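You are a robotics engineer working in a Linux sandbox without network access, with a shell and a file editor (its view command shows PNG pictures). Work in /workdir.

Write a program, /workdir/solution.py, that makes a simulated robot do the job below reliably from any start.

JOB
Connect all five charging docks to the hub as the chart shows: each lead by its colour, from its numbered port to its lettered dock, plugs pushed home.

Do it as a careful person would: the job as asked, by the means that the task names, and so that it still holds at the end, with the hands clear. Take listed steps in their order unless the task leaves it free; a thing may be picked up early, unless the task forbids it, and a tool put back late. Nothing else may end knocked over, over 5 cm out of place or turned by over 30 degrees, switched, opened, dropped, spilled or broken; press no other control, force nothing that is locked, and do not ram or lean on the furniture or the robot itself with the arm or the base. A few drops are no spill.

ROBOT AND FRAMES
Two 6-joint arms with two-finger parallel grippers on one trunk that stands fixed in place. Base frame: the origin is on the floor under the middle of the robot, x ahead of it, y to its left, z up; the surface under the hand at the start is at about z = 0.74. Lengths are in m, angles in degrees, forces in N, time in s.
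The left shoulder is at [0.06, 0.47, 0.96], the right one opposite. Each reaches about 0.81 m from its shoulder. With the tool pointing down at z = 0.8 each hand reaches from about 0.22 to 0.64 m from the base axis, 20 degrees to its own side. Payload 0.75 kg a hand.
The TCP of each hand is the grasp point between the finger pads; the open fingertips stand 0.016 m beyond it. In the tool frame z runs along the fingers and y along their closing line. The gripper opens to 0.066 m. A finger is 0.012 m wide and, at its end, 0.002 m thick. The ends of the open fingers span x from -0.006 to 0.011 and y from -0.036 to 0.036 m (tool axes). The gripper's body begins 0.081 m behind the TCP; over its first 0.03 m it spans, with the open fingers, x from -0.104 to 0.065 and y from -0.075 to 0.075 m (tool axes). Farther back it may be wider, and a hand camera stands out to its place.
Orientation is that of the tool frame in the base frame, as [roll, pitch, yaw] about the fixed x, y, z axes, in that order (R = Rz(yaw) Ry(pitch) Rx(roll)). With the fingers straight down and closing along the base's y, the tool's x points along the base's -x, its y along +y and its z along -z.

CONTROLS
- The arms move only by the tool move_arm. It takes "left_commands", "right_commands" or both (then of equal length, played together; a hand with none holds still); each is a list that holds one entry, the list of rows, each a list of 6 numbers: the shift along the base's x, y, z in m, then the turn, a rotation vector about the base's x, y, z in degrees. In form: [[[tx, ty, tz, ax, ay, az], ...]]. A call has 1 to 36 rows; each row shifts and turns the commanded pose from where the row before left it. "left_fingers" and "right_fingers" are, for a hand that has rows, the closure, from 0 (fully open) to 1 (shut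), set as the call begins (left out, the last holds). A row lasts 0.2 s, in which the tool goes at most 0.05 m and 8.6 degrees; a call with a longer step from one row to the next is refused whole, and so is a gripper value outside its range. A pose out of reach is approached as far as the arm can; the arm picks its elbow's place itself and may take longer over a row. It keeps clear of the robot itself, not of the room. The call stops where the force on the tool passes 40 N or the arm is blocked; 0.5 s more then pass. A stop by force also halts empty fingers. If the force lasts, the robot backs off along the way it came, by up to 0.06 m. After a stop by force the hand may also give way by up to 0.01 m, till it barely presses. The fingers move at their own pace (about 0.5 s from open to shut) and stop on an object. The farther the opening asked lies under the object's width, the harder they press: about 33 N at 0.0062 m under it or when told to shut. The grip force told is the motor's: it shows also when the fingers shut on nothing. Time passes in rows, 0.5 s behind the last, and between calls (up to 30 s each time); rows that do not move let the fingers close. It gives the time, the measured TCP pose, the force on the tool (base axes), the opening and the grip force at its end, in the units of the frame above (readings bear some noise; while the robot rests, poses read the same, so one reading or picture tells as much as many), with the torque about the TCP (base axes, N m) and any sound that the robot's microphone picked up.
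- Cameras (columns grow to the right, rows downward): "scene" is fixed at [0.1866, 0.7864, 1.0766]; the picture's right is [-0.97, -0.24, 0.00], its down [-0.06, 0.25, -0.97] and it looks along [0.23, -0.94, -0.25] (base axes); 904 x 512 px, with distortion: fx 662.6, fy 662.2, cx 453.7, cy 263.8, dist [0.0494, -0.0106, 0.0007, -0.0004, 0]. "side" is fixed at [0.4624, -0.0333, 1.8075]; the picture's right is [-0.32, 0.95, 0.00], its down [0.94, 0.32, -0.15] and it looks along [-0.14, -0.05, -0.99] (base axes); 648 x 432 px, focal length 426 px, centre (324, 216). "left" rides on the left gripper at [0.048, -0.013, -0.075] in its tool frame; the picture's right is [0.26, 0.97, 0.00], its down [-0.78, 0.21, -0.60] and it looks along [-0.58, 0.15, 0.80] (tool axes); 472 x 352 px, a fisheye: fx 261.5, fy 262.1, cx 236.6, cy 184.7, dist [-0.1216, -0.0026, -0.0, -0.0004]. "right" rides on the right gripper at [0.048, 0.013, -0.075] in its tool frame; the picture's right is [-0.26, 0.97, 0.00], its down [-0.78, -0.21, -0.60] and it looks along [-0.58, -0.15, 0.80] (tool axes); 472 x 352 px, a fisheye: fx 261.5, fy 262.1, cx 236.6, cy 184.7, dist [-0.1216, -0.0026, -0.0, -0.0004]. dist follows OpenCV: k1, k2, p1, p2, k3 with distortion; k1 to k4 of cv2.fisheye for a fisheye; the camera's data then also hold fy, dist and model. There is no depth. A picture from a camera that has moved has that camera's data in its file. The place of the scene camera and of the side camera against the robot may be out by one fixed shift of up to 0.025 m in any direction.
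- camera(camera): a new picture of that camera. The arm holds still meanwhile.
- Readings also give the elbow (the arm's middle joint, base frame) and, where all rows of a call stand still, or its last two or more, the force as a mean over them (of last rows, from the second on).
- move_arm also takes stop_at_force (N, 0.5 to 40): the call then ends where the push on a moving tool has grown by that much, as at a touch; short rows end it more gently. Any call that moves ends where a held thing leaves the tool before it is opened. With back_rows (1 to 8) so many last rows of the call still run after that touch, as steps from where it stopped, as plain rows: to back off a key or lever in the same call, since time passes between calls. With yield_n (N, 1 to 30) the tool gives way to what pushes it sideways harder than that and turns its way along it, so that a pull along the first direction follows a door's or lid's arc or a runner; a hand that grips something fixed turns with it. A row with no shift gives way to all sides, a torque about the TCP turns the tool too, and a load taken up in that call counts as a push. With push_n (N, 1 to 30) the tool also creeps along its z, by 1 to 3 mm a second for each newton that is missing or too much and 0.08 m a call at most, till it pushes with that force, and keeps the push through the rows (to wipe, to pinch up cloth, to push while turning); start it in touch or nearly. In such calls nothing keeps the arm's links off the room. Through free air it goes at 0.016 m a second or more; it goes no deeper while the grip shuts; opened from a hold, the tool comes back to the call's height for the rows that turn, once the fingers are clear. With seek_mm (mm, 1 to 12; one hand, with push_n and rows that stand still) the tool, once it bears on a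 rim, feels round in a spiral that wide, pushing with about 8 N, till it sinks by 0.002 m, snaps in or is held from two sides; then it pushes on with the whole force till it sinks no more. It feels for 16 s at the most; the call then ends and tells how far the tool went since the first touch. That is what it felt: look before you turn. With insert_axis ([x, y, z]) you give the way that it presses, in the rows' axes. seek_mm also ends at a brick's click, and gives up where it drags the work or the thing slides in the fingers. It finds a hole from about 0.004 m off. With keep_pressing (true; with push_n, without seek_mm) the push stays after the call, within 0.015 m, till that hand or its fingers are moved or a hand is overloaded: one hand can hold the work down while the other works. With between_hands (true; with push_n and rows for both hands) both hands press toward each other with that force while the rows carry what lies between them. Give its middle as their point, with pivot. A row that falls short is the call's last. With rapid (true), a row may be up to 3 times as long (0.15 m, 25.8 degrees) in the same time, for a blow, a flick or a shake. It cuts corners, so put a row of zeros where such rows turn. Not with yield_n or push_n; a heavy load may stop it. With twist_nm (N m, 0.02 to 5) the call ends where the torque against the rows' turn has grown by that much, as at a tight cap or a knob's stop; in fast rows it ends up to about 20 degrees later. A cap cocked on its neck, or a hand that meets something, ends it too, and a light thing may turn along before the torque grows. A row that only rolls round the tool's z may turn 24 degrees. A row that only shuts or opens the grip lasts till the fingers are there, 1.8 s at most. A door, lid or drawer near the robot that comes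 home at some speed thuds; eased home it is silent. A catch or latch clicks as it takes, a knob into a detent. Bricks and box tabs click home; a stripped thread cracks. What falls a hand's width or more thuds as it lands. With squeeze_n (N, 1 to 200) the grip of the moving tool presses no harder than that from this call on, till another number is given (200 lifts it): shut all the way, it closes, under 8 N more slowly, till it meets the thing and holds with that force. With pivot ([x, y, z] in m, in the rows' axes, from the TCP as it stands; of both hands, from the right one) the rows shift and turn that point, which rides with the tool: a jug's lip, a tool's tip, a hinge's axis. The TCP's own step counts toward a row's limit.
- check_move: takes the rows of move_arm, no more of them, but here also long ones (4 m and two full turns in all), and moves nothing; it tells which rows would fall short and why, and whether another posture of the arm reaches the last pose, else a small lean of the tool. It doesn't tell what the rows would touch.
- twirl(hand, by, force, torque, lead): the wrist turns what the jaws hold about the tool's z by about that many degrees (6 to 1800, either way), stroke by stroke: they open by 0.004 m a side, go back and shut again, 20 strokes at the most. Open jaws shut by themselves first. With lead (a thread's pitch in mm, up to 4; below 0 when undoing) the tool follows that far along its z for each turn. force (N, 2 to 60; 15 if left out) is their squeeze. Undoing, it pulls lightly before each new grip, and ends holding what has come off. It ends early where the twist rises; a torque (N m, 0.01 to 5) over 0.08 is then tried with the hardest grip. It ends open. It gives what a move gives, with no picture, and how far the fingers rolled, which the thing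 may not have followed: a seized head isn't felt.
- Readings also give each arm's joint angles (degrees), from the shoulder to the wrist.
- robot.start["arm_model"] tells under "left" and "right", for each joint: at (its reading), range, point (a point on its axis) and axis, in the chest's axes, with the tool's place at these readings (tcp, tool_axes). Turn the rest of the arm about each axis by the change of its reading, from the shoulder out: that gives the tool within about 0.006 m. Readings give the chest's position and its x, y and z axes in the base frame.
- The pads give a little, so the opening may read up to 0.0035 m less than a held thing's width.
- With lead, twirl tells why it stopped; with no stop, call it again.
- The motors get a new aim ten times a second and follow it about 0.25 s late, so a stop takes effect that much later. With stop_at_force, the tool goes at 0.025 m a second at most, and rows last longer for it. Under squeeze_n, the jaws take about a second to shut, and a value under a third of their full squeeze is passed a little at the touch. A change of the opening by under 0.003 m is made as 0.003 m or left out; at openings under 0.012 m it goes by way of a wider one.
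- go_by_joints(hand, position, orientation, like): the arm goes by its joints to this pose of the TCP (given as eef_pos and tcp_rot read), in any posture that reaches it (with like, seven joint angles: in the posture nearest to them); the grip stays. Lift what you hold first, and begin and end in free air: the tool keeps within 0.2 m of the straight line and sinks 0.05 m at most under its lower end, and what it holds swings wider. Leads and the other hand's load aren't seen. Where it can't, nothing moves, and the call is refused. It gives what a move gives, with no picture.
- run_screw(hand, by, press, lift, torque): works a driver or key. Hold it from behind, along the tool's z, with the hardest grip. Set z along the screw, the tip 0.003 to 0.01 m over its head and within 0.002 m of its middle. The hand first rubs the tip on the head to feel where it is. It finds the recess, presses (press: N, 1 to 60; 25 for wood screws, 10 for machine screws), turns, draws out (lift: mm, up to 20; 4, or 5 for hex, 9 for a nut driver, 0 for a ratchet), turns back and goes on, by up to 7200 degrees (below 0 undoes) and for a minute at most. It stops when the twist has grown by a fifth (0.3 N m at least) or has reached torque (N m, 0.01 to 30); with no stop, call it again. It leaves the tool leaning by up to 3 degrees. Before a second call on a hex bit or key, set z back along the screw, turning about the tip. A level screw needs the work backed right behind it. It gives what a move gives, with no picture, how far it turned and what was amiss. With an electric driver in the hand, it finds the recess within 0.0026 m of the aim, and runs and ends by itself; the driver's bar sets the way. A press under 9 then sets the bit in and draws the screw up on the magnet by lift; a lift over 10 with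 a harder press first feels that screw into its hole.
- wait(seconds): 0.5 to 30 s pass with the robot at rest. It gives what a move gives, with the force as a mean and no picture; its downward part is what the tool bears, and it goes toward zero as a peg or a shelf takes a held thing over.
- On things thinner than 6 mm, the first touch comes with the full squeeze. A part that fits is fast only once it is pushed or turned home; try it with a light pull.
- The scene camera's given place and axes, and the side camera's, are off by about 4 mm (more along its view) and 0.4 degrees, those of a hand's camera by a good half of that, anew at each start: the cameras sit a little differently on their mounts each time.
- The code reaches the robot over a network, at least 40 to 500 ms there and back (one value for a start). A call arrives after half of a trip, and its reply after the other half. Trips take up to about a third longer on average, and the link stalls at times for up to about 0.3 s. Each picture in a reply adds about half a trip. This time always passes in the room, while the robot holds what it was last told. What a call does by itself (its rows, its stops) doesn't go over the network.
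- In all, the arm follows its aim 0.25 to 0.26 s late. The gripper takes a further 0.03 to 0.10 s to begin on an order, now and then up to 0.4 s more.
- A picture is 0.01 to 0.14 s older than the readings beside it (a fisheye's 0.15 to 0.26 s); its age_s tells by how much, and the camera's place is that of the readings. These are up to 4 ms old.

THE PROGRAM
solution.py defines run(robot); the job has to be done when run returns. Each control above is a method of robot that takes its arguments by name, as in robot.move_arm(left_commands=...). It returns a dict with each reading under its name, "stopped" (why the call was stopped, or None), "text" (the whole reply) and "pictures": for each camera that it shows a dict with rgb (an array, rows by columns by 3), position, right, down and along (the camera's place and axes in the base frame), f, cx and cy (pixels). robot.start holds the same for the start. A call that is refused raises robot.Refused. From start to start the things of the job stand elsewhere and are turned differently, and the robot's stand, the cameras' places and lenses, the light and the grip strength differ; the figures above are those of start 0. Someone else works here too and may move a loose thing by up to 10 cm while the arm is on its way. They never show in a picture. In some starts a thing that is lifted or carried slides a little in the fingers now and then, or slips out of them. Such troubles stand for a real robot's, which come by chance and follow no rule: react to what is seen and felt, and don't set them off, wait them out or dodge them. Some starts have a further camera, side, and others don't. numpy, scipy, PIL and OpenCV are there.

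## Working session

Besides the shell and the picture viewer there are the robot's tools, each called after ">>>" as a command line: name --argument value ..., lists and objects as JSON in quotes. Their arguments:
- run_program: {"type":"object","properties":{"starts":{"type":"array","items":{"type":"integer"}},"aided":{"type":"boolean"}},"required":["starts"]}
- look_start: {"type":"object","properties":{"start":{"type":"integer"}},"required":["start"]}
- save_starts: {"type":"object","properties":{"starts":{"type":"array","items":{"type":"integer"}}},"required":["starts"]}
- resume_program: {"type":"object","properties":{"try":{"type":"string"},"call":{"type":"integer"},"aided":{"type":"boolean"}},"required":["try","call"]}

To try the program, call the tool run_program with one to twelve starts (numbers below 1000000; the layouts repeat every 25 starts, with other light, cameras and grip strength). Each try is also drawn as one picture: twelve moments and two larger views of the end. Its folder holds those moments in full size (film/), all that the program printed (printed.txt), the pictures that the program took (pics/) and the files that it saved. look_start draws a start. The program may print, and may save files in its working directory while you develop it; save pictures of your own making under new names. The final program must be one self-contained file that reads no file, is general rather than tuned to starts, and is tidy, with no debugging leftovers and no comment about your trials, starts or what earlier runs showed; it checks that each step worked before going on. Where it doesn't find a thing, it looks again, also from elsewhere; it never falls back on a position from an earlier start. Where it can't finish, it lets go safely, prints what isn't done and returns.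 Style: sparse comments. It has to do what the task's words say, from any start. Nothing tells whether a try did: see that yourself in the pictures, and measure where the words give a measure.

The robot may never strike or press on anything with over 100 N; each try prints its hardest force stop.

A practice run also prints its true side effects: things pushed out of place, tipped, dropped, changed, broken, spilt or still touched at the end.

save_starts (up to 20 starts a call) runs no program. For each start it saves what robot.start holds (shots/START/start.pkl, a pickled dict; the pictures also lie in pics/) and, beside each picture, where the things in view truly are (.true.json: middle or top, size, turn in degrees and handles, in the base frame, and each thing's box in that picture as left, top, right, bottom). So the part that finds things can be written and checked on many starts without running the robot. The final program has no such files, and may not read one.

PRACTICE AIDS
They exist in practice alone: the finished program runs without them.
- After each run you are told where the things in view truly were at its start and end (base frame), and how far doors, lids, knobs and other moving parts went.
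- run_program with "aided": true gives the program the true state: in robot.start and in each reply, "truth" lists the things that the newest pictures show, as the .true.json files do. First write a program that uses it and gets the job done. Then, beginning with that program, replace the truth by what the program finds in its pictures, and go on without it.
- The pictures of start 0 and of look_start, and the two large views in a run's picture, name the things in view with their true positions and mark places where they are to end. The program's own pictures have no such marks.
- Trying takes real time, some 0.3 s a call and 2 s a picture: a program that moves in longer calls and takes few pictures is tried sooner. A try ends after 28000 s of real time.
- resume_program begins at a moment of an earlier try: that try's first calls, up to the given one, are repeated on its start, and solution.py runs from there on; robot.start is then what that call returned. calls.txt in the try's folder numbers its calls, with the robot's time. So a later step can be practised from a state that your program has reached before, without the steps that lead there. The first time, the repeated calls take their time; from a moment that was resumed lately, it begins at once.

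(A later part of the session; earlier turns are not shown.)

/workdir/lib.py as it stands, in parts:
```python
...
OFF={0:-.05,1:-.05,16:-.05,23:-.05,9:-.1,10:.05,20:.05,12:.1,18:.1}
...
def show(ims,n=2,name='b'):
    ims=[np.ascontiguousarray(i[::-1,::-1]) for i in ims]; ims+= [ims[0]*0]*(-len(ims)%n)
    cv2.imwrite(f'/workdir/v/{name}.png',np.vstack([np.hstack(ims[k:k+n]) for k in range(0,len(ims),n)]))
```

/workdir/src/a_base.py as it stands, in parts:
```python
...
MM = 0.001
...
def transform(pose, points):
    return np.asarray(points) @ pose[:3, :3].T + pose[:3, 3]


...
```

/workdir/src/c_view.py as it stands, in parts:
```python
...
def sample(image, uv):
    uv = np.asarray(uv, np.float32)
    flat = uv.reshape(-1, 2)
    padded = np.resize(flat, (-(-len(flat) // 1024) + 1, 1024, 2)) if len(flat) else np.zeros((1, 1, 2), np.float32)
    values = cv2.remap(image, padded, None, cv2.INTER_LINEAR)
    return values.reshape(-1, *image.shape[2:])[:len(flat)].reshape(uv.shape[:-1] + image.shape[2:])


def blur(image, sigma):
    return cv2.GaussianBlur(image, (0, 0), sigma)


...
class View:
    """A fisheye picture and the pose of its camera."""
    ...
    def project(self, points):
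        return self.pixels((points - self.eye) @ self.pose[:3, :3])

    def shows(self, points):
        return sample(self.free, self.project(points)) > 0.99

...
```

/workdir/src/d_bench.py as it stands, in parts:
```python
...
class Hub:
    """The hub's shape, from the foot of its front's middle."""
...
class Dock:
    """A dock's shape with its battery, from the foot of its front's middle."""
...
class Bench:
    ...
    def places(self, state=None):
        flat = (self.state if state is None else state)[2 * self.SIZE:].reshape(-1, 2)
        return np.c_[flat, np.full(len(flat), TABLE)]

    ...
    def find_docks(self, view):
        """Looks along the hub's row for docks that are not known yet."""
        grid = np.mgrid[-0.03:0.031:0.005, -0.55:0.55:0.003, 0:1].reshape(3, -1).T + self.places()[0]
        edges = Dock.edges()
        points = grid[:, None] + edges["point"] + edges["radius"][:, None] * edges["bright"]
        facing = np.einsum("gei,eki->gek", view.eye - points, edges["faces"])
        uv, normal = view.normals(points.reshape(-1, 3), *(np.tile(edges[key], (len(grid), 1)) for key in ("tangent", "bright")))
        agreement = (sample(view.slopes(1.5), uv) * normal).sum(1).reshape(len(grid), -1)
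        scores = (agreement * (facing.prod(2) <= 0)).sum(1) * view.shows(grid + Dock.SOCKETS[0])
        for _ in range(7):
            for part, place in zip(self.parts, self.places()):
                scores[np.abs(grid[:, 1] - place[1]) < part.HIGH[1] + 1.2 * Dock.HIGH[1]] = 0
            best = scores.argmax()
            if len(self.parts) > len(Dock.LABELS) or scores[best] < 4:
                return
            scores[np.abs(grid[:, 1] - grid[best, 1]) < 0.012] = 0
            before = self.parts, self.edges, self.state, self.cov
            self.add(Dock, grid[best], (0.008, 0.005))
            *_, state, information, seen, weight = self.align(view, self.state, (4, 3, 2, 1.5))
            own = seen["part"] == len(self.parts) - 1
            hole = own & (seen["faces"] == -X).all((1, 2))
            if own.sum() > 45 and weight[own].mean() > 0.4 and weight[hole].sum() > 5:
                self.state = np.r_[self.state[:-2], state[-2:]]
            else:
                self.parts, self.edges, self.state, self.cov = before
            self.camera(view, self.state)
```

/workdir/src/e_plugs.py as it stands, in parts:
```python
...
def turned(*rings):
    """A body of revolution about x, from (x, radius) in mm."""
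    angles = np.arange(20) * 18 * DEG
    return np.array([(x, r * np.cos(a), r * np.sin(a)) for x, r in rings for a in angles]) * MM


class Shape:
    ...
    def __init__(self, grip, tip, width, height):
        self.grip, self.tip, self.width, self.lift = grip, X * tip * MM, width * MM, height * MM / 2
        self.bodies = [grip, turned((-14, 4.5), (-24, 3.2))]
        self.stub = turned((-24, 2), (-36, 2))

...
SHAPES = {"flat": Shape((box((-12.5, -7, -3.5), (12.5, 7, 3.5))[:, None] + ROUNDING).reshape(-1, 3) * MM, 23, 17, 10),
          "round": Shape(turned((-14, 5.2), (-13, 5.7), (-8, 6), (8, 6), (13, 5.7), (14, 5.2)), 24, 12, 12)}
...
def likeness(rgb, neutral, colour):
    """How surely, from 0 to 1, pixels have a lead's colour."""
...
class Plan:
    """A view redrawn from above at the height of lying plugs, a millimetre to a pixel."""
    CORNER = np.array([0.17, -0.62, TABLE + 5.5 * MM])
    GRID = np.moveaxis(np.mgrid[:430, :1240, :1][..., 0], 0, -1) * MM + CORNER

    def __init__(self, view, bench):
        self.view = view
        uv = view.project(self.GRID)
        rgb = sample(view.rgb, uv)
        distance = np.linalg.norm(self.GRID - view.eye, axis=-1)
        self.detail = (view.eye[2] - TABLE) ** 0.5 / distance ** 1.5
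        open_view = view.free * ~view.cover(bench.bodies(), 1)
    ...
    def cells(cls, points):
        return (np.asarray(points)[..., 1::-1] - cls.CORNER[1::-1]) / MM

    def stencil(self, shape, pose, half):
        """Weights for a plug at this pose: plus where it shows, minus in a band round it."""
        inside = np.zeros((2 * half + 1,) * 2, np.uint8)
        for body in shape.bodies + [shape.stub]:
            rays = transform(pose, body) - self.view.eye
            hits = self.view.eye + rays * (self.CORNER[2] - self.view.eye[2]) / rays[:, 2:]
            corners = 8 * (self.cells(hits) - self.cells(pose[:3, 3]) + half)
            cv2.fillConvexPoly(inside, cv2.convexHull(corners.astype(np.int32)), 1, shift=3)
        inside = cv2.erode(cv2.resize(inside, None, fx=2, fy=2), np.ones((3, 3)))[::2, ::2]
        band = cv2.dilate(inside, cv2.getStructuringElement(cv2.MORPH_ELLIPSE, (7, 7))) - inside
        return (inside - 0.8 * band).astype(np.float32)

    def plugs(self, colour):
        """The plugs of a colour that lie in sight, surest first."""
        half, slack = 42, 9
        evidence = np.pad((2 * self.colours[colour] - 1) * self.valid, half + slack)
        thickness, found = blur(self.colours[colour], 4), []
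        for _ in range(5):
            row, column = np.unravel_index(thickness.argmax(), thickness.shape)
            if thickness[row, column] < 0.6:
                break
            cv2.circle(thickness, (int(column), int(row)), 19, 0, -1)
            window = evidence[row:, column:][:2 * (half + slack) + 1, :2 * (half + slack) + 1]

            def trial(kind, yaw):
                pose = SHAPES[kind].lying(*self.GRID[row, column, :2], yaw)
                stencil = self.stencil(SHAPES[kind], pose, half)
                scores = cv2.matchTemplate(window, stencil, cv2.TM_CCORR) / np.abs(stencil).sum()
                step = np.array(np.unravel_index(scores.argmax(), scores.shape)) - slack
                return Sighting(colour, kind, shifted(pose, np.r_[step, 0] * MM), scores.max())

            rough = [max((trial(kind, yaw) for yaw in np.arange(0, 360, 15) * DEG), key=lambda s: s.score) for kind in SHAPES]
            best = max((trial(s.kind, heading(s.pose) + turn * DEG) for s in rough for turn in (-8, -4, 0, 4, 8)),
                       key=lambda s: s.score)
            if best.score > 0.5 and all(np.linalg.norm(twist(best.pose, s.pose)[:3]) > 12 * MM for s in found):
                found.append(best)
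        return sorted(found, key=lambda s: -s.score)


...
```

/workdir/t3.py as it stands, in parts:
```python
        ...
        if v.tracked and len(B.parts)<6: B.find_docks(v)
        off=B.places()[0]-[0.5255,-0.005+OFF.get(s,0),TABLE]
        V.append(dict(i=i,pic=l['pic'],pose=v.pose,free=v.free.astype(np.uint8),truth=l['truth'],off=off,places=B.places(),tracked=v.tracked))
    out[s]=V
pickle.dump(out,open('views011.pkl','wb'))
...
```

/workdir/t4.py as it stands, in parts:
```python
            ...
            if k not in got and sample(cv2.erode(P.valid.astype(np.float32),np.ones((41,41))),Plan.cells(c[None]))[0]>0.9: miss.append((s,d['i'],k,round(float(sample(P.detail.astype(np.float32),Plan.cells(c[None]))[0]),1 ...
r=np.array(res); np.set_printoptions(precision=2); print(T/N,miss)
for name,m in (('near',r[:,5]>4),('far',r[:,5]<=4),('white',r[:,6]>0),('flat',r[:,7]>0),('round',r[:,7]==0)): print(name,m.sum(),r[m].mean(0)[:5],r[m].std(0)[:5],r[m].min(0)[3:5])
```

View /workdir/v/b.png

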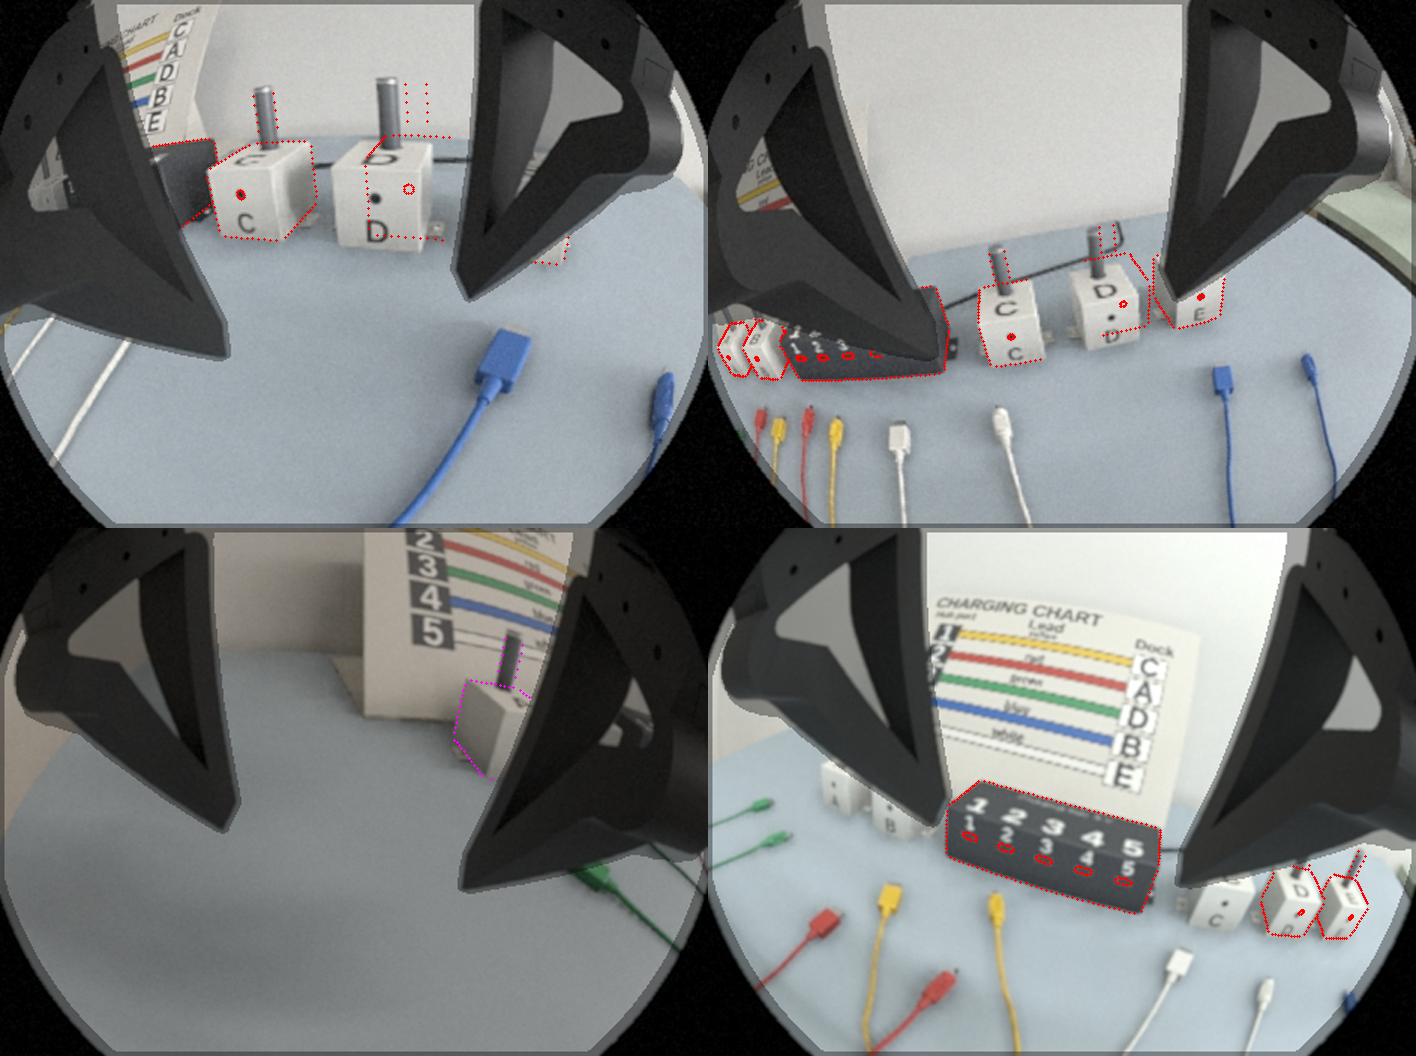

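```bash
cd /workdir; cat > src/f_read.py <<'E'


# ---------------------------------------------------------------- labels and chart

GLYPH = 20


def glyph_stencil(char, height):
    canvas = np.zeros((160, 160), np.uint8)
    cv2.putText(canvas, char, (30, 120), cv2.FONT_HERSHEY_SIMPLEX, 4, 255, 15)
    left, top, wide, high = cv2.boundingRect(canvas)
    size = round(height * (0.7 if char.isdigit() and char != "1" else 1.1 * wide / high)), height
    stencil = cv2.resize(canvas[top:top + high, left:left + wide], size, interpolation=cv2.INTER_AREA)
    return blur(np.pad(stencil, ((2, 2), (2 + (height - size[0]) // 2,) * 2)).astype(np.float32), 1)


def glyph_scores(patch, alphabet):
    """How well each character fits a patch; digits are light on dark, letters dark on light."""
    patch = np.float32(patch if alphabet.isdigit() else -patch)
    return np.array([max(cv2.matchTemplate(patch, glyph_stencil(char, GLYPH + change), cv2.TM_CCOEFF_NORMED).max()
                         for change in (-2, 0, 2)) for char in alphabet])


PATCH = np.moveaxis(np.mgrid[-16:17, -16:17], 0, -1) / GLYPH


def label_scores(view, part, socket):
    """The scores of the label on top of and on the front of a socket, where in sight, each with its weight."""
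    results = []
    for (place, up, height), face in zip(part.LABEL_PLACES, (Z, -X)):
        centre = socket + np.array(place) * MM
        points = centre - height * MM * (PATCH[..., :1] * up + PATCH[..., 1:] * Y)
        sight = view.eye - centre
        rows = height * MM * view.focal[0] * (sight @ face) / (sight @ sight)
        if rows > 6 and view.shows(points[3:-3, 5:-5]).all():
            results.append((glyph_scores(sample(view.grey, view.project(points)), part.LABELS), min(rows, 15)))
    return results


def assignment(scores):
    """The best one-to-one choice of a column for each row, or None unless it is clearly the best."""
    rows, columns = linear_sum_assignment(scores, maximize=True)
    chosen = scores[rows, columns]
    swaps = chosen[:, None] + chosen - scores[:, columns] - scores[:, columns].T + np.eye(len(rows))
    return columns if chosen.min() > 0.35 and chosen.mean() > 0.5 and swaps.min() > 0.08 else None


def chart_bars(view, depth):
    """The view redrawn on an upright plane, and the two ends of each coloured bar in it."""
    z, y = np.mgrid[1.1:0.76:-MM, 0.6:-0.6:-MM]
    uv = view.project(np.dstack([np.full(y.shape, depth), y, z]))
    rgb, valid = sample(view.rgb, uv), sample(view.free, uv) > 0.99
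    neutral, bars = np.median(rgb[valid][::11], axis=0), {}
    for colour in ("red", "yellow", "green", "blue"):
        mask = np.uint8((likeness(rgb, neutral, colour) > 0.9) & valid)
        count, labels, stats, _ = cv2.connectedComponentsWithStats(mask)
        long = [k for k in range(1, count) if stats[k, 2] > 100 and 4 < stats[k, 4] / stats[k, 2] < 20]
        if long:
            points = np.argwhere(labels == max(long, key=lambda k: stats[k, 4]))[:, ::-1]
            middle = points.mean(0)
            way = np.linalg.svd(points - middle, full_matrices=False)[2][0]
            way *= np.sign(way[0])
            bars[colour] = middle + np.outer(np.percentile((points - middle) @ way, [0.5, 99.5]), way)
    return rgb, valid, bars
E
python3 - <<'E'
exec(open('/workdir/lib.py').read())
out=pickle.load(open('/workdir/views011.pkl','rb')); ims=[]
for s,V in out.items():
  for d in V:
    if d['i'] not in (2,3,4,10,11): continue
    v=View(d['pic'],d['pose']); v.free=d['free'].astype(np.float32); rgb,valid,bars=chart_bars(v,0.66)
    if len(bars)==4:
        src=np.array([bars[c] for c in ('yellow','red','green','blue')]).reshape(-1,2); dst=np.array([(100+300*u,50+40*k) for k in range(4) for u in (0,1)],float)
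        H=cv2.findHomography(src,dst)[0]; r=np.abs(cv2.perspectiveTransform(src[None],H)[0]-dst).max(); print(s,d['i'],'%.1f'%r,np.linalg.norm(src[0]-src[1]).round(),end=' | ')
        if d['i']==3 or (d['i']==11 and s in (9,12,17)):
            im=cv2.warpPerspective(rgb[...,::-1],H,(500,260)).astype(np.uint8)
            for k in range(5): 
                for x in (70,100,400,430): cv2.circle(im,(x,50+40*k),1,(255,0,255),-1)
            ims.append(im[::-1,::-1])
show(ims,3)
E
```

```text
3 3 0.8 199.0 | 3 4 0.5 199.0 | 3 11 1.0 201.0 | 9 2 1.9 202.0 | 9 3 0.8 202.0 | 9 10 3.2 174.0 | 9 11 1.1 205.0 | 12 2 6.7 198.0 | 12 3 6.5 182.0 | 12 4 4.7 194.0 | 12 11 0.9 192.0 | 17 2 6.7 201.0 | 17 3 0.7 200.0 | 17 4 5.8 202.0 | 17 11 0.6 199.0 | 20 2 0.6 201.0 | 20 3 0.6 198.0 | 20 4 2.5 163.0 | 20 11 29.1 119.0 | 7 2 3.5 183.0 | 7 3 0.7 204.0 | 7 4 1.6 203.0 | 7 11 0.6 207.0 | 
```

View /workdir/v/b.png

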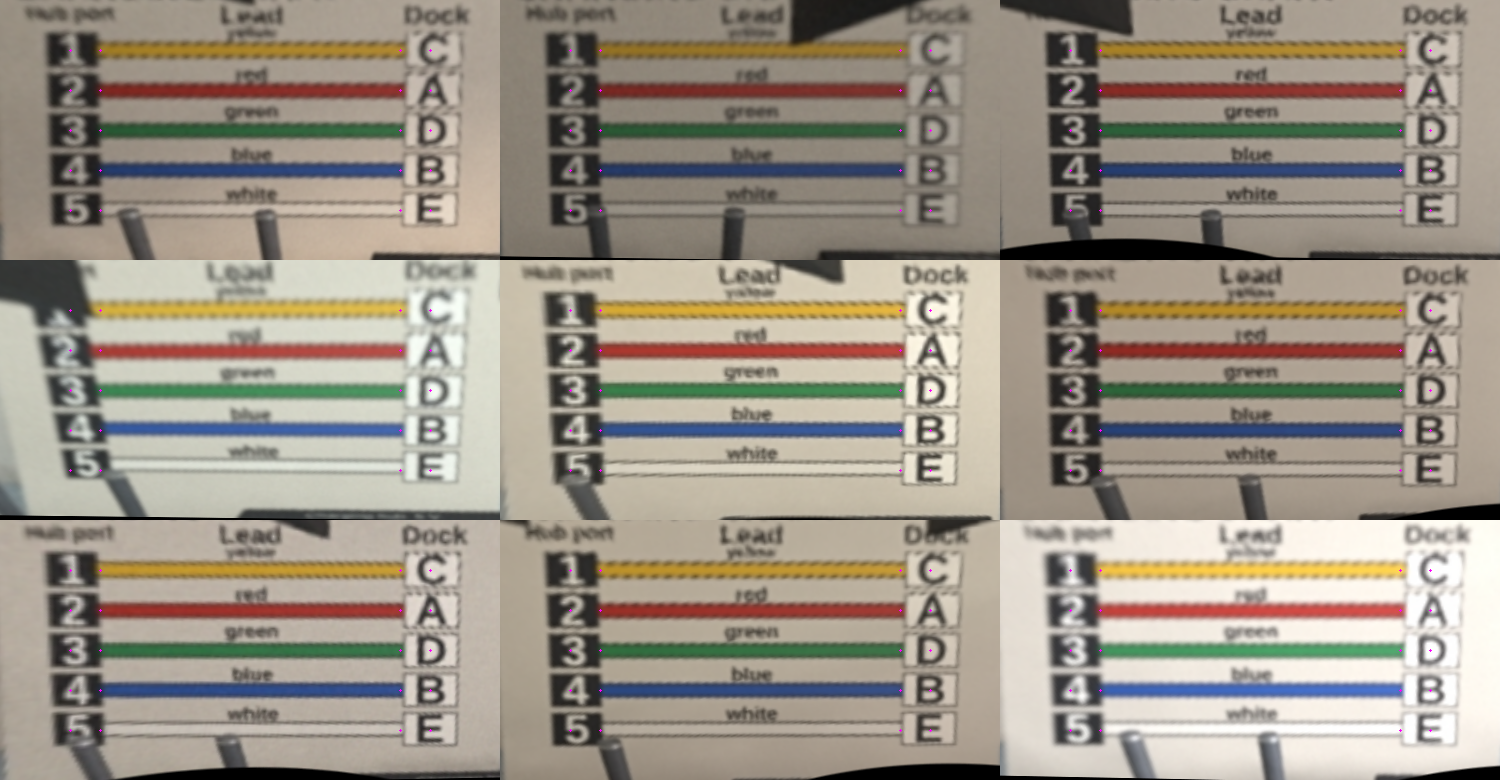

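```bash
cd /workdir; cat >> src/f_read.py <<'E'


def read_chart(view, depth):
    """For each colour the port's number and the dock's letter, or None if this view does not tell."""
    rgb, valid, bars = chart_bars(view, depth)
    if len(bars) < 4:
        return None
    pitch, length, readings = 31, 200, []
    for white in range(5):
        colours = sorted(bars, key=lambda colour: bars[colour][:, 1].mean())
        colours.insert(white, "white")
        seen = np.concatenate([bars[colour] for colour in colours if colour in bars])
        drawn = np.array([(50.0 + u, pitch * (row + 1)) for row in range(5) if row != white for u in (0, length)])
        warp = cv2.findHomography(seen, drawn)[0]
        if warp is None or np.abs(cv2.perspectiveTransform(seen[None], warp)[0] - drawn).max() > 2.5:
            continue
        sheet = cv2.warpPerspective(np.sqrt(rgb.mean(2)), warp, (length + 100, 6 * pitch))
        tables = [np.array([glyph_scores(cv2.getRectSubPix(sheet, (31, 29), (column, pitch * (row + 1))), part.LABELS)
                            for row in range(5)]) for part, column in ((Hub, 33), (Dock, length + 70))]
        ports, docks = map(assignment, tables)
        if ports is not None and docks is not None:
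            readings.append({colour: (Hub.LABELS[port], Dock.LABELS[dock]) for colour, port, dock in zip(colours, ports, docks)})
    return readings[0] if len(readings) == 1 else None
E
python3 - <<'E'
def sub(f,a,b):
    s=open(f).read(); assert a in s,(f,a); open(f,'w').write(s.replace(a,b))
sub('src/f_read.py','return columns if chosen.min() > 0.35 and chosen.mean() > 0.5 and swaps.min() > 0.08 else None','return columns if np.sort(chosen)[1] > 0.45 and swaps.min() > 0.08 else None')
sub('src/f_read.py','return rgb, valid, bars','return rgb, bars'); sub('src/f_read.py','rgb, valid, bars = chart_bars','rgb, bars = chart_bars')
sub('src/d_bench.py','''        scores = (agreement * (facing.prod(2) <= 0)).sum(1) * view.shows(grid + Dock.SOCKETS[0])
''','''        frontal = np.abs(grid[:, 1] - view.eye[1]) < 0.8 * (grid[:, 0] - view.eye[0])
        scores = (agreement * (facing.prod(2) <= 0)).sum(1) * view.shows(grid + Dock.SOCKETS[0]) * frontal
''')
sub('src/d_bench.py','''            if own.sum() > 45 and weight[own].mean() > 0.4 and weight[hole].sum() > 5:
''','''            labels = label_scores(view, Dock, self.places(state)[-1] + Dock.SOCKETS[0])
            if own.sum() > 30 and weight[own].mean() > 0.35 and weight[hole].sum() > 5 and any(
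                    fit.max() > 0.55 for fit, _ in labels):
''')
sub('src/e_plugs.py','''    def stencil(self, shape, pose, half):
        """Weights for a plug at this pose: plus where it shows, minus in a band round it."""
        inside = np.zeros((2 * half + 1,) * 2, np.uint8)
        for body in shape.bodies + [shape.stub]:
            rays = transform(pose, body) - self.view.eye
            hits = self.view.eye + rays * (self.CORNER[2] - self.view.eye[2]) / rays[:, 2:]
            corners = 8 * (self.cells(hits) - self.cells(pose[:3, 3]) + half)
            cv2.fillConvexPoly(inside, cv2.convexHull(corners.astype(np.int32)), 1, shift=3)
        inside = cv2.erode(cv2.resize(inside, None, fx=2, fy=2), np.ones((3, 3)))[::2, ::2]
        band = cv2.dilate(inside, cv2.getStructuringElement(cv2.MORPH_ELLIPSE, (7, 7))) - inside
        return (inside - 0.8 * band).astype(np.float32)
''','''    def stencil(self, shape, pose, half, shaded):
        """Weights for a plug at this pose: plus where it shows, minus in a band round it; its shaded side may not count."""
        whole, lit = np.zeros((2, 6 * half + 3, 6 * half + 3), np.uint8)
        for body in shape.bodies + [shape.stub]:
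            rays = transform(pose, body) - self.view.eye
            hits = self.view.eye + rays * (self.CORNER[2] - self.view.eye[2]) / rays[:, 2:]
            corners = np.int32(3 * (self.cells(hits) - self.cells(pose[:3, 3]) + half) + 1.5)
            cv2.fillConvexPoly(whole, cv2.convexHull(corners), 1)
            cv2.fillConvexPoly(lit, cv2.convexHull(corners[body[:, 2] > 0.4 * body[:, 2].max()]), 1)
        band = cv2.dilate(whole, cv2.getStructuringElement(cv2.MORPH_RECT, (15, 15))) - whole
        weights = np.float32(whole if shaded else lit) - np.float32(0.8) * band
        return cv2.resize(weights, (2 * half + 1,) * 2, interpolation=cv2.INTER_AREA)
''')
sub('src/e_plugs.py','self.stencil(SHAPES[kind], pose, half)','self.stencil(SHAPES[kind], pose, half, colour != "white")')
sub('src/e_plugs.py','half, slack = 42, 9','half, slack = 46, 11')
sub('src/e_plugs.py','''        thickness, found = blur(self.colours[colour], 4), []
        for _ in range(5):
            row, column = np.unravel_index(thickness.argmax(), thickness.shape)
            if thickness[row, column] < 0.6:
                break
            cv2.circle(thickness, (int(column), int(row)), 19, 0, -1)
''','''        layer, found = self.colours[colour], []
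        thickness = blur(layer, 7) * (blur(layer, 3) > 0.75) * (cv2.blur(layer, (71, 71)) < 0.4 * cv2.blur(np.float32(self.valid), (71, 71)))
        for _ in range(5):
            row, column = np.unravel_index(thickness.argmax(), thickness.shape)
            if thickness[row, column] < 0.35:
                break
            cv2.circle(thickness, (int(column), int(row)), 22, 0, -1)
''')
sub('src/e_plugs.py','''                scores = cv2.matchTemplate(window, stencil, cv2.TM_CCORR) / np.abs(stencil).sum()''','''                scores = cv2.matchTemplate(window, stencil, cv2.TM_CCORR) / np.abs(stencil).sum()''')
sub('src/e_plugs.py','self.stub = turned((-24, 2), (-36, 2))','self.stub = turned((-24, 2), (-38, 2))')
sub('src/e_plugs.py','CORNER = np.array([0.17, -0.62,','CORNER = np.array([0.17, -0.6,'); sub('src/e_plugs.py',':430, :1240,',':430, :1200,')
sub('t3.py',"        off=B.places()","        if i in (2,3,4,10,11): print('   chart',i,''.join(c[0]+p+k for c,(p,k) in (read_chart(v,0.66) or {}).items()),end='')\n        if v.tracked and i in (2,4,5,10,12,13):\n            for k,(part,pl) in enumerate(zip(B.parts,B.places())):\n                for j,so in enumerate(part.SOCKETS):\n                    for sc,w in label_scores(v,part,pl+so): LB.setdefault((k,j),[]).append((sc,w))\n        off=B.places()")
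sub('t3.py',"; V=[]","; V=[]; LB={}")
sub('t3.py',"    out[s]=V","    out[s]=V; print('\\n  ',B.places()[:,1]*1000-OFF.get(s,0)*1000)\n    S=np.array([np.average([x[0] for x in LB[k]],0,[x[1] for x in LB[k]]) for k in sorted(LB)]); print('  ',assignment(S[:5]),assignment(S[5:]),(100*S.max(1)).round(),(100*np.sort(S,1)[:,-2]).round(),[len(LB[k]) for k in sorted(LB)])")
s=open('t3.py').read(); open('t3.py','w').write(s[:s.index('np.set_printoptions')])
E
python3 t3.py; python3 t4.py
```

```text
3 [array([-2.6,  2. ,  3.6]), array([ 3.1, -0.6, -2.3])] [array([ 44.1, -10.8, -72.6]), array([ 50.6,  13.2, -77.4])]
   chart 2    chart 3 y1Cr2Ag3Db4Bw5E   chart 4 y1Cr2Ag3Db4Bw5E   chart 10    chart 11 y1Cr2Ag3Db4Bw5E
   [   0.6  165.1  255.2 -169.7 -259.8 -349.8]
   [0 1 2 3 4] [1 0 2 3 4] [86. 87. 83. 90. 88. 87. 92. 89. 88. 86.] [78. 73. 79. 74. 74. 79. 61. 71. 73. 73.] [3, 2, 5, 4, 3, 6, 4, 6, 4, 2]
9 [array([ 0.1, -2. ,  0.5]), array([-7.5, -1.8,  2.3])] [array([ 47.2, -14.3, -75.2]), array([ 41.1,  11.7, -72.2])]
   chart 2    chart 3 y1Cr2Ag3Db4Bw5E   chart 4    chart 10    chart 11 y1Cr2Ag3Db4Bw5E
   [  -7.   158.   248.2 -177.1 -267.2 -356.8]
   [0 1 2 3 4] [1 0 2 3 4] [87. 89. 83. 88. 86. 84. 91. 90. 90. 86.] [80. 74. 79. 72. 71. 78. 63. 72. 73. 73.] [2, 3, 3, 4, 4, 4, 3, 2, 2, 2]
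12 [array([-0.4,  0.5,  4.3]), array([-0.1,  0.2, -2.7])] [array([ 47.4, -12.8, -71.6]), array([ 47.2,  12.9, -77.5])]
   chart 2    chart 3    chart 4    chart 10    chart 11 y1Cr2Ag3Db4Bw5E
   [  -8.3 -269.4 -179.1  157.1  246.6 -360. ]
   [0 1 2 3 4] [3 2 1 0 4] [82. 84. 81. 88. 83. 84. 85. 82. 93. 84.] [78. 75. 77. 70. 73. 70. 69. 74. 61. 73.] [6, 3, 3, 3, 2, 6, 3, 3, 2, 3]
17 [array([ 0.9,  0.2, -2.4]), array([-1.7,  0.3, -0.2])] [array([ 48.1, -12.1, -78. ]), array([ 46.2,  13.2, -75.5])]
   chart 2    chart 3 y1Cr2Ag3Db4Bw5E   chart 4    chart 10    chart 11 y1Cr2Ag3Db4Bw5E
   [  -2.3  162.5  252.6 -172.4 -262.2 -352.4]
   [0 1 2 3 4] [1 0 2 3 4] [85. 91. 85. 90. 88. 87. 92. 88. 88. 86.] [78. 74. 79. 74. 73. 78. 60. 70. 73. 74.] [3, 2, 4, 3, 3, 6, 4, 7, 2, 2]
20 [array([-2.7,  0.5,  3.2]), array([-4.3, -1.8,  4.5])] [array([ 44.7, -11.7, -72.9]), array([ 44.2,  11.4, -70.7])]
   chart 2 y1Cr2Ag3Db4Bw5E   chart 3 y1Cr2Ag3Db4Bw5E   chart 4    chart 10    chart 11 
   [  -3.7  160.7 -173.8  250.6 -263.9 -353.7]
   [0 1 2 3 4] [1 2 0 3 4] [83. 91. 85. 87. 91. 88. 90. 94. 89. 83.] [79. 73. 81. 75. 76. 80. 73. 62. 74. 75.] [3, 4, 2, 1, 2, 3, 4, 2, 3, 2]
7 [array([ 2.7,  2.5, -2. ]), array([ 1.3, -2.8,  1.5])] [array([ 49.8, -10.8, -78. ]), array([ 48.5,  10.4, -73.8])]
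   chart 2    chart 3 y1Cr2Ag3Db4Bw5E   chart 4    chart 10    chart 11 y1Cr2Ag3Db4Bw5E
   [  -0.5  164.   254.1 -170.6 -260.2 -350.1]
   [0 1 2 3 4] [1 0 2 3 4] [85. 88. 83. 88. 85. 86. 91. 88. 88. 86.] [77. 74. 78. 73. 71. 78. 61. 70. 73. 76.] [3, 4, 3, 3, 4, 6, 4, 6, 4, 3]
BAD 3 2 red round flat [390.7 118.8] [ 9.5 -4.8  1. ] -161 0.52 0.29 det 3.4
BAD 3 2 yellow round flat [480. 119.] [11.7 -3.8  1. ] -170 0.52 0.00 det 2.6
BAD 3 2 green round round [475. 298.] [-12.5   0.7   0. ] 3 0.59 0.00 det 1.9
BAD 3 2 green round flat [485. 388.] [13.2  3.6  1. ] 161 0.53 0.00 det 1.5
BAD 3 2 white round flat [ 455. -168.] [ 0.9 -3.7  1. ] -7 0.72 0.00 det 2.2
BAD 3 2 white flat round [ 554. -250.] [51.  51.7 -1. ] -62 0.69 0.00 det 1.5
BAD 3 2 white flat round [ 556. -284.] [74.2 34.4 -1. ] -66 0.65 0.00 det 1.4
BAD 3 4 green round flat [485. 389.] [-14.4   4.1   1. ] 7 0.54 0.00 det 2.2
BAD 3 4 white round flat [ 455. -162.] [1.4 2.8 1. ] -3 0.54 0.00 det 1.5
BAD 3 6 green round round [483.4 295.6] [3.3 0.1 0. ] -179 0.72 0.68 det 4.4
BAD 3 6 green round flat [489.4 380.6] [-7.6 -5.   1.1] -2 0.56 0.46 det 3.9
BAD 3 7 green round flat [482.1 385.1] [13.3 -5.7  1. ] -154 0.51 0.27 det 3.8
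BAD 3 8 yellow round flat [480.5 109.4] [-7.5 -5.8  1. ] -2 0.53 0.37 det 5.2
BAD 3 8 white flat round [ 548. -257.] [34.6 59.7 -1. ] -81 0.64 0.00 det 1.7
BAD 3 8 white round round [ 543. -245.] [25.8 58.8  0. ] -77 0.63 0.00 det 1.8
BAD 3 8 white flat round [ 566. -288.] [65.8 67.  -1. ] -85 0.52 0.00 det 1.4
BAD 3 9 yellow round flat [484.1 109.3] [-3.8 -5.1  1.1] -5 0.54 0.46 det 4.1
BAD 3 10 yellow round flat [475. 114.] [12.3 -2.5  1. ] -166 0.52 0.00 det 2.3
BAD 3 10 white flat round [ 552. -344.] [117.3  -3.   -1. ] -66 0.67 0.00 det 1.5
BAD 3 10 white round round [ 539. -332.] [-95.   30.6   0. ] 129 0.67 0.00 det 1.5
BAD 3 10 white round round [ 540. -364.] [-126.7    9.8    0. ] 107 0.62 0.00 det 1.4
BAD 3 10 white round round [ 548. -374.] [139.4  -8.8   0. ] -73 0.61 0.00 det 1.4
BAD 3 12 yellow round round [466.  21.] [12.   1.6  0. ] -177 0.55 0.00 det 2.1
BAD 3 12 yellow round flat [472. 110.] [10.8  7.5  1. ] 164 0.55 0.00 det 1.7
BAD 3 12 white flat round [ 541. -335.] [-80.1  67.1  -1. ] 152 0.69 0.00 det 2.0
BAD 3 12 white round round [ 535. -361.] [-121.7  -15.4    0. ] 95 0.52 0.00 det 2.0
BAD 3 14 blue round flat [ 474. -335.] [-4.6 -4.6  1. ] -4 0.55 0.00 det 4.5
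BAD 3 16 white round flat [ 444.2 -170.7] [-0.4 -1.3  1. ] -4 0.61 0.57 det 4.0
BAD 3 17 white round flat [ 443.6 -171.7] [-1.3 -2.   1. ] 0 0.69 0.50 det 4.0
BAD 3 0 white round flat [478.  12.] [ -1.4 184.6   1. ] -29 0.51 0.00 det 1.5
BAD 9 2 white flat flat [ 542. -279.] [96.7 65.1  0. ] -48 0.69 0.00 det 1.4
BAD 9 4 yellow round flat [ 458. -103.] [-0.7  3.5  1. ] -2 0.61 0.00 det 1.7
BAD 9 6 white round flat [469. 493.] [  14.8 -735.9    1. ] -179 0.60 0.00 det 2.7
BAD 9 7 white flat flat [469. 488.] [  14.8 -731.5    0. ] -179 0.56 0.00 det 2.3
BAD 9 7 white round flat [535. 484.] [-680.5 -274.8    1. ] -115 0.51 0.00 det 2.0
BAD 9 10 white flat flat [ 538. -271.] [99.3 48.7  0. ] -36 0.70 0.00 det 1.7
BAD 9 10 white flat round [ 539. -368.] [98.  71.3 -1. ] -48 0.67 0.00 det 1.4
BAD 9 10 white flat round [ 547. -377.] [110.   72.2  -1. ] -48 0.65 0.00 det 1.4
BAD 9 10 white flat round [ 544. -311.] [ 63.  105.4  -1. ] -44 0.58 0.00 det 1.6
BAD 9 12 white flat round [ 535. -357.] [-114.9   -5.7   -1. ] 170 0.69 0.00 det 2.0
BAD 9 12 white round round [ 535. -453.] [164.   14.6   0. ] -47 0.65 0.00 det 1.7
BAD 9 12 white flat round [ 544. -491.] [-199.1  -12.2   -1. ] 129 0.61 0.00 det 1.6
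BAD 9 0 red flat flat [463. -65.] [-0.2  1.   0. ] -14 0.57 0.00 det 1.3
BAD 9 1 white round flat [ 417. -245.] [-12.8  -3.8   1. ] -3 0.62 0.00 det 2.7
BAD 12 2 yellow round round [471. 115.] [ 4.5 -0.2  0. ] -177 0.69 0.00 det 2.6
BAD 12 2 green round flat [451. 441.] [-1.2 -2.5  1. ] -4 0.57 0.00 det 1.3
BAD 12 2 white flat flat [537. 345.] [350.7 173.    0. ] 70 0.70 0.00 det 1.5
BAD 12 2 white flat round [ 554. -268.] [183.2  16.3  -1. ] -39 0.64 0.00 det 1.4
BAD 12 3 white flat flat [540. 343.] [358.9 154.    0. ] 73 0.72 0.00 det 1.7
BAD 12 3 white flat flat [567. 410.] [371.2 274.5   0. ] 58 0.55 0.00 det 1.4
BAD 12 4 white round round [ 437. -126.] [5.7 1.2 0. ] 171 0.66 0.00 det 1.7
BAD 12 4 white flat flat [540. 337.] [-318.  -217.1    0. ] -118 0.60 0.00 det 2.0
BAD 12 8 yellow round flat [439.3 188.9] [-3.  -5.1  1. ] 0 0.51 0.68 det 3.7
BAD 12 9 yellow round round [477.8 113. ] [1.9 0.  0. ] -180 0.75 0.72 det 4.3
BAD 12 9 white round flat [466.8 -40.3] [-2.2  1.3  1. ] 1 0.68 0.64 det 4.1
BAD 12 13 white round flat [455. -47.] [10.5  8.8  1. ] 178 0.61 0.00 det 1.7
BAD 17 2 red round flat [433.5 159.8] [-3.7 -3.7  1. ] -3 0.54 0.48 det 2.8
BAD 17 2 white flat round [ 536. -257.] [89.  28.6 -1. ] -52 0.68 0.00 det 1.4
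BAD 17 2 white flat round [ 548. -278.] [  16.  -114.1   -1. ] 42 0.61 0.00 det 1.4
BAD 17 4 green round round [408.6 254.2] [ 2.2 -1.   0. ] -179 0.67 0.78 det 3.2
BAD 17 7 white round flat [558. 570.] [-157.  -681.2    1. ] -179 0.70 0.00 det 1.4
BAD 17 7 white round flat [517. 572.] [-116.3 -686.     1. ] -179 0.55 0.00 det 1.5
BAD 17 7 white round flat [580. 569.] [ -2.8 701.8   1. ] -14 0.51 0.00 det 1.4
BAD 17 8 yellow round flat [473.7 112. ] [10.6  6.   1. ] 179 0.50 0.32 det 5.4
BAD 17 9 red round flat [433.3 155.9] [-2.  -5.8  1.1] -4 0.52 0.47 det 4.6
BAD 17 10 red round flat [425. 159.] [10.4  6.   1. ] 170 0.51 0.00 det 2.4
BAD 17 10 yellow round flat [473. 117.] [12.9 -2.3  1. ] -165 0.51 0.00 det 2.3
BAD 17 10 white flat round [ 536. -350.] [160.4 -19.3  -1. ] -56 0.70 0.00 det 1.4
BAD 17 10 white flat round [ 536. -254.] [90.8 15.5 -1. ] -41 0.70 0.00 det 1.7
BAD 17 10 white flat round [ 542. -293.] [120.1   3.2  -1. ] -48 0.67 0.00 det 1.6
BAD 17 10 white flat round [ 547. -362.] [177.3  -8.4  -1. ] -59 0.66 0.00 det 1.4
BAD 17 11 white flat round [ 537. -262.] [91.4 33.4 -1. ] -55 0.66 0.00 det 1.6
BAD 17 12 white flat round [ 529. -339.] [-105.7  104.6   -1. ] 162 0.69 0.00 det 2.0
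BAD 17 12 white round flat [ 438.8 -124.9] [-9.1 -4.4  1. ] -4 0.64 0.37 det 2.9
BAD 17 13 white round flat [ 437. -126.] [-11.2  -5.4   1. ] -3 0.67 0.00 det 2.2
BAD 17 14 white round flat [ 363.8 -140.5] [85.8  9.9  0.9] -177 0.57 0.31 det 3.6
BAD 17 14 white round round [ 455. -215.] [0.3 4.1 0. ] -164 0.56 0.00 det 3.9
BAD 17 16 white round round [ 445.3 -209.5] [9.1 0.6 0. ] 162 0.58 0.46 det 3.1
BAD 17 0 white round flat [317.  77.] [ 204.9 -120.7    1. ] 151 0.67 0.00 det 2.0
BAD 17 1 white round flat [ 437. -127.] [-11.1  -5.7   1. ] -3 0.62 0.00 det 2.1
BAD 20 2 red round flat [365.1 196.2] [-7.3 -2.2  1. ] -5 0.55 0.32 det 3.2
BAD 20 2 green round round [379. 296.] [12.1 -2.8  0. ] -168 0.52 0.00 det 2.3
BAD 20 2 white flat flat [ 533. -209.] [59.4 13.9  0. ] -27 0.70 0.00 det 1.6
BAD 20 2 white flat flat [524. 284.] [-433.  -163.5    0. ] -98 0.65 0.00 det 1.8
BAD 20 2 white flat round [ 537. -248.] [38.6 75.9 -1. ] -35 0.64 0.00 det 1.5
BAD 20 2 white flat round [ 522. -293.] [-70.  -27.3  -1. ] 153 0.61 0.00 det 1.4
BAD 20 3 white flat flat [524. 286.] [-193. -423.    0.] -143 0.66 0.00 det 2.1
BAD 20 3 white flat flat [583. 384.] [399.6 406.9   0. ] 52 0.53 0.00 det 1.5
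BAD 20 10 white round round [ 520. -319.] [-82.4 -31.9   0. ] 138 0.68 0.00 det 1.6
BAD 20 10 white round round [ 516. -284.] [-53.2 -42.4   0. ] 142 0.58 0.00 det 1.8
BAD 20 11 white flat round [ 550. -332.] [116.5  29.7  -1. ] -31 0.72 0.00 det 1.4
BAD 20 11 white round round [ 534. -308.] [83.1 43.8  0. ] -38 0.70 0.00 det 1.5
BAD 20 13 white round flat [ 467. -180.] [-10.   -6.9   1. ] -4 0.66 0.00 det 2.3
BAD 20 14 white round flat [ 361.9 -146.7] [120.7  14.    0.9] 177 0.58 0.43 det 3.7
BAD 20 14 white round flat [ 404.3 -166.4] [-71.9 -24.6   1.1] -9 0.57 0.30 det 3.8
BAD 20 16 white round round [ 449. -260.] [ 4. -2.  0.] 168 0.59 0.00 det 2.5
BAD 20 17 white round round [ 453. -261.] [ 0.4 -3.1  0. ] 164 0.52 0.00 det 2.7
BAD 20 0 yellow round flat [424.  14.] [0.5 2.7 1. ] 3 0.56 0.00 det 1.6
BAD 20 0 white round flat [396.   3.] [ 127.4 -153.     1. ] -177 0.57 0.00 det 1.6
BAD 20 1 white round flat [ 394. -154.] [-85.9 -22.2   1. ] -12 0.63 0.00 det 2.3
BAD 20 1 white round flat [ 456. -175.] [-23.1  -5.1   1. ] -1 0.62 0.00 det 2.2
BAD 7 2 green round flat [391. 271.] [11.9  3.   1. ] 165 0.52 0.00 det 2.4
BAD 7 2 white flat round [ 537. -252.] [135.9   0.9  -1. ] -55 0.68 0.00 det 1.5
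BAD 7 2 white flat round [ 534. -281.] [157.1  -1.3  -1. ] -62 0.60 0.00 det 1.4
BAD 7 5 yellow round flat [434. 104.] [-1.4  3.   1. ] 2 0.56 0.00 det 2.0
BAD 7 7 white flat flat [565. 575.] [-128.1 -636.8    0. ] 174 0.64 0.00 det 1.4
BAD 7 7 white flat flat [515. 578.] [ -78.1 -639.8    0. ] 174 0.58 0.00 det 1.5
BAD 7 8 red round flat [433.2 137.4] [10.6  5.8  1. ] 175 0.50 0.30 det 5.5
BAD 7 10 red round flat [431. 144.] [-11.9   4.3   1. ] 8 0.54 0.00 det 2.4
BAD 7 10 yellow round flat [422.  96.] [11.3  4.7  1. ] 170 0.53 0.00 det 2.7
BAD 7 10 green round round [383. 180.] [11.5  2.   0. ] 169 0.54 0.00 det 2.4
BAD 7 10 white flat round [ 545. -353.] [220.3 -41.5  -1. ] -59 0.69 0.00 det 1.4
BAD 7 10 white flat round [ 536. -343.] [203.4 -57.   -1. ] -55 0.66 0.00 det 1.4
BAD 7 10 white round round [ 529. -368.] [228.7 -35.7   0. ] -66 0.58 0.00 det 1.4
BAD 7 12 red round flat [431. 138.] [11.4  6.7  1. ] 162 0.53 0.00 det 1.6
BAD 7 12 yellow round round [430.   7.] [11.7 -0.6  0. ] -170 0.55 0.00 det 2.3
BAD 7 12 white round flat [426. -68.] [-10.5  -5.4   1. ] -6 0.66 0.00 det 2.7
BAD 7 13 white flat round [ 447.4 -148.8] [ 2.3  3.9 -1. ] -2 0.82 0.61 det 2.2
BAD 7 13 white round round [ 434. -157.] [-11.7  -3.3   0. ] -2 0.72 0.00 det 2.3
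BAD 7 13 white round flat [422. -70.] [-14.4  -7.1   1. ] -6 0.64 0.00 det 1.9
BAD 7 13 white round flat [403. -71.] [-34.4  -1.6   1. ] 5 0.54 0.00 det 2.0
BAD 7 14 white round flat [344.2 -88.3] [94.4 15.   0.9] -180 0.68 0.36 det 2.7
BAD 7 14 white round flat [365.1 -86.7] [-71.8 -21.9   1. ] -5 0.68 0.36 det 2.7
BAD 7 15 white round round [ 434.5 -156. ] [11.4 -1.1  0. ] -167 0.65 0.43 det 6.2
BAD 7 0 white round flat [409.   4.] [ 44.2 -58.1   1. ] 159 0.69 0.00 det 1.6
BAD 7 0 white round flat [424.  -0.] [-24.6  59.9   1. ] -17 0.69 0.00 det 1.5
BAD 7 0 white round flat [348.  90.] [  77.8 -159.4    1. ] 178 0.57 0.00 det 2.0
BAD 7 0 white round flat [430.  46.] [  27.5 -106.2    1. ] 163 0.56 0.00 det 1.7
BAD 7 0 white round flat [399.  94.] [-26.6 159.8   1. ] -2 0.54 0.00 det 1.9
BAD 7 1 white flat round [ 446.6 -150.3] [ 1.3  3.1 -1. ] -1 0.81 0.58 det 2.1
BAD 7 1 white round round [ 435. -158.] [-10.9  -3.7   0. ] -2 0.70 0.00 det 2.2
BAD 7 1 white round flat [425. -71.] [-11.6  -7.5   1. ] -6 0.66 0.00 det 1.9
0.5145095432246173 [(3, 2, ('white', 'flat'), 2.2), (3, 2, ('white', 'round'), 1.7), (3, 5, ('yellow', 'round'), 1.5), (3, 10, ('white', 'round'), 2.1), (3, 0, ('yellow', 'round'), 1.5), (9, 4, ('yellow', 'flat'), 1.7), (9, 10, ('white', 'round'), 1.9), (12, 2, ('yellow', 'round'), 2.6), (12, 2, ('white', 'round'), 2.4), (12, 9, ('yellow', 'round'), 4.2), (17, 4, ('green', 'round'), 3.2), (17, 10, ('white', 'round'), 2.3), (20, 0, ('yellow', 'flat'), 1.6), (7, 5, ('yellow', 'flat'), 1.9), (7, 13, ('white', 'round'), 2.3), (7, 0, ('yellow', 'round'), 1.5), (7, 1, ('white', 'round'), 2.2)]
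near 96 [-0.07 -0.1  -0.21  0.81  0.78] [1.1  0.88 0.95 0.11 0.1 ] [0.52 0.49]
far 284 [-0.31  0.03 -0.13  0.81  0.52] [1.03 1.21 1.81 0.1  0.44] [0.51 0.  ]
white 75 [ 0.23 -0.5  -0.17  0.83  0.62] [1.16 0.77 1.5  0.07 0.38] [0.62 0.  ]
flat 197 [-0.34  0.03 -0.16  0.82  0.67] [1.02 1.12 1.65 0.09 0.34] [0.53 0.  ]
round 183 [-0.16 -0.04 -0.14  0.79  0.49] [1.08 1.16 1.63 0.11 0.44] [0.51 0.  ]
```

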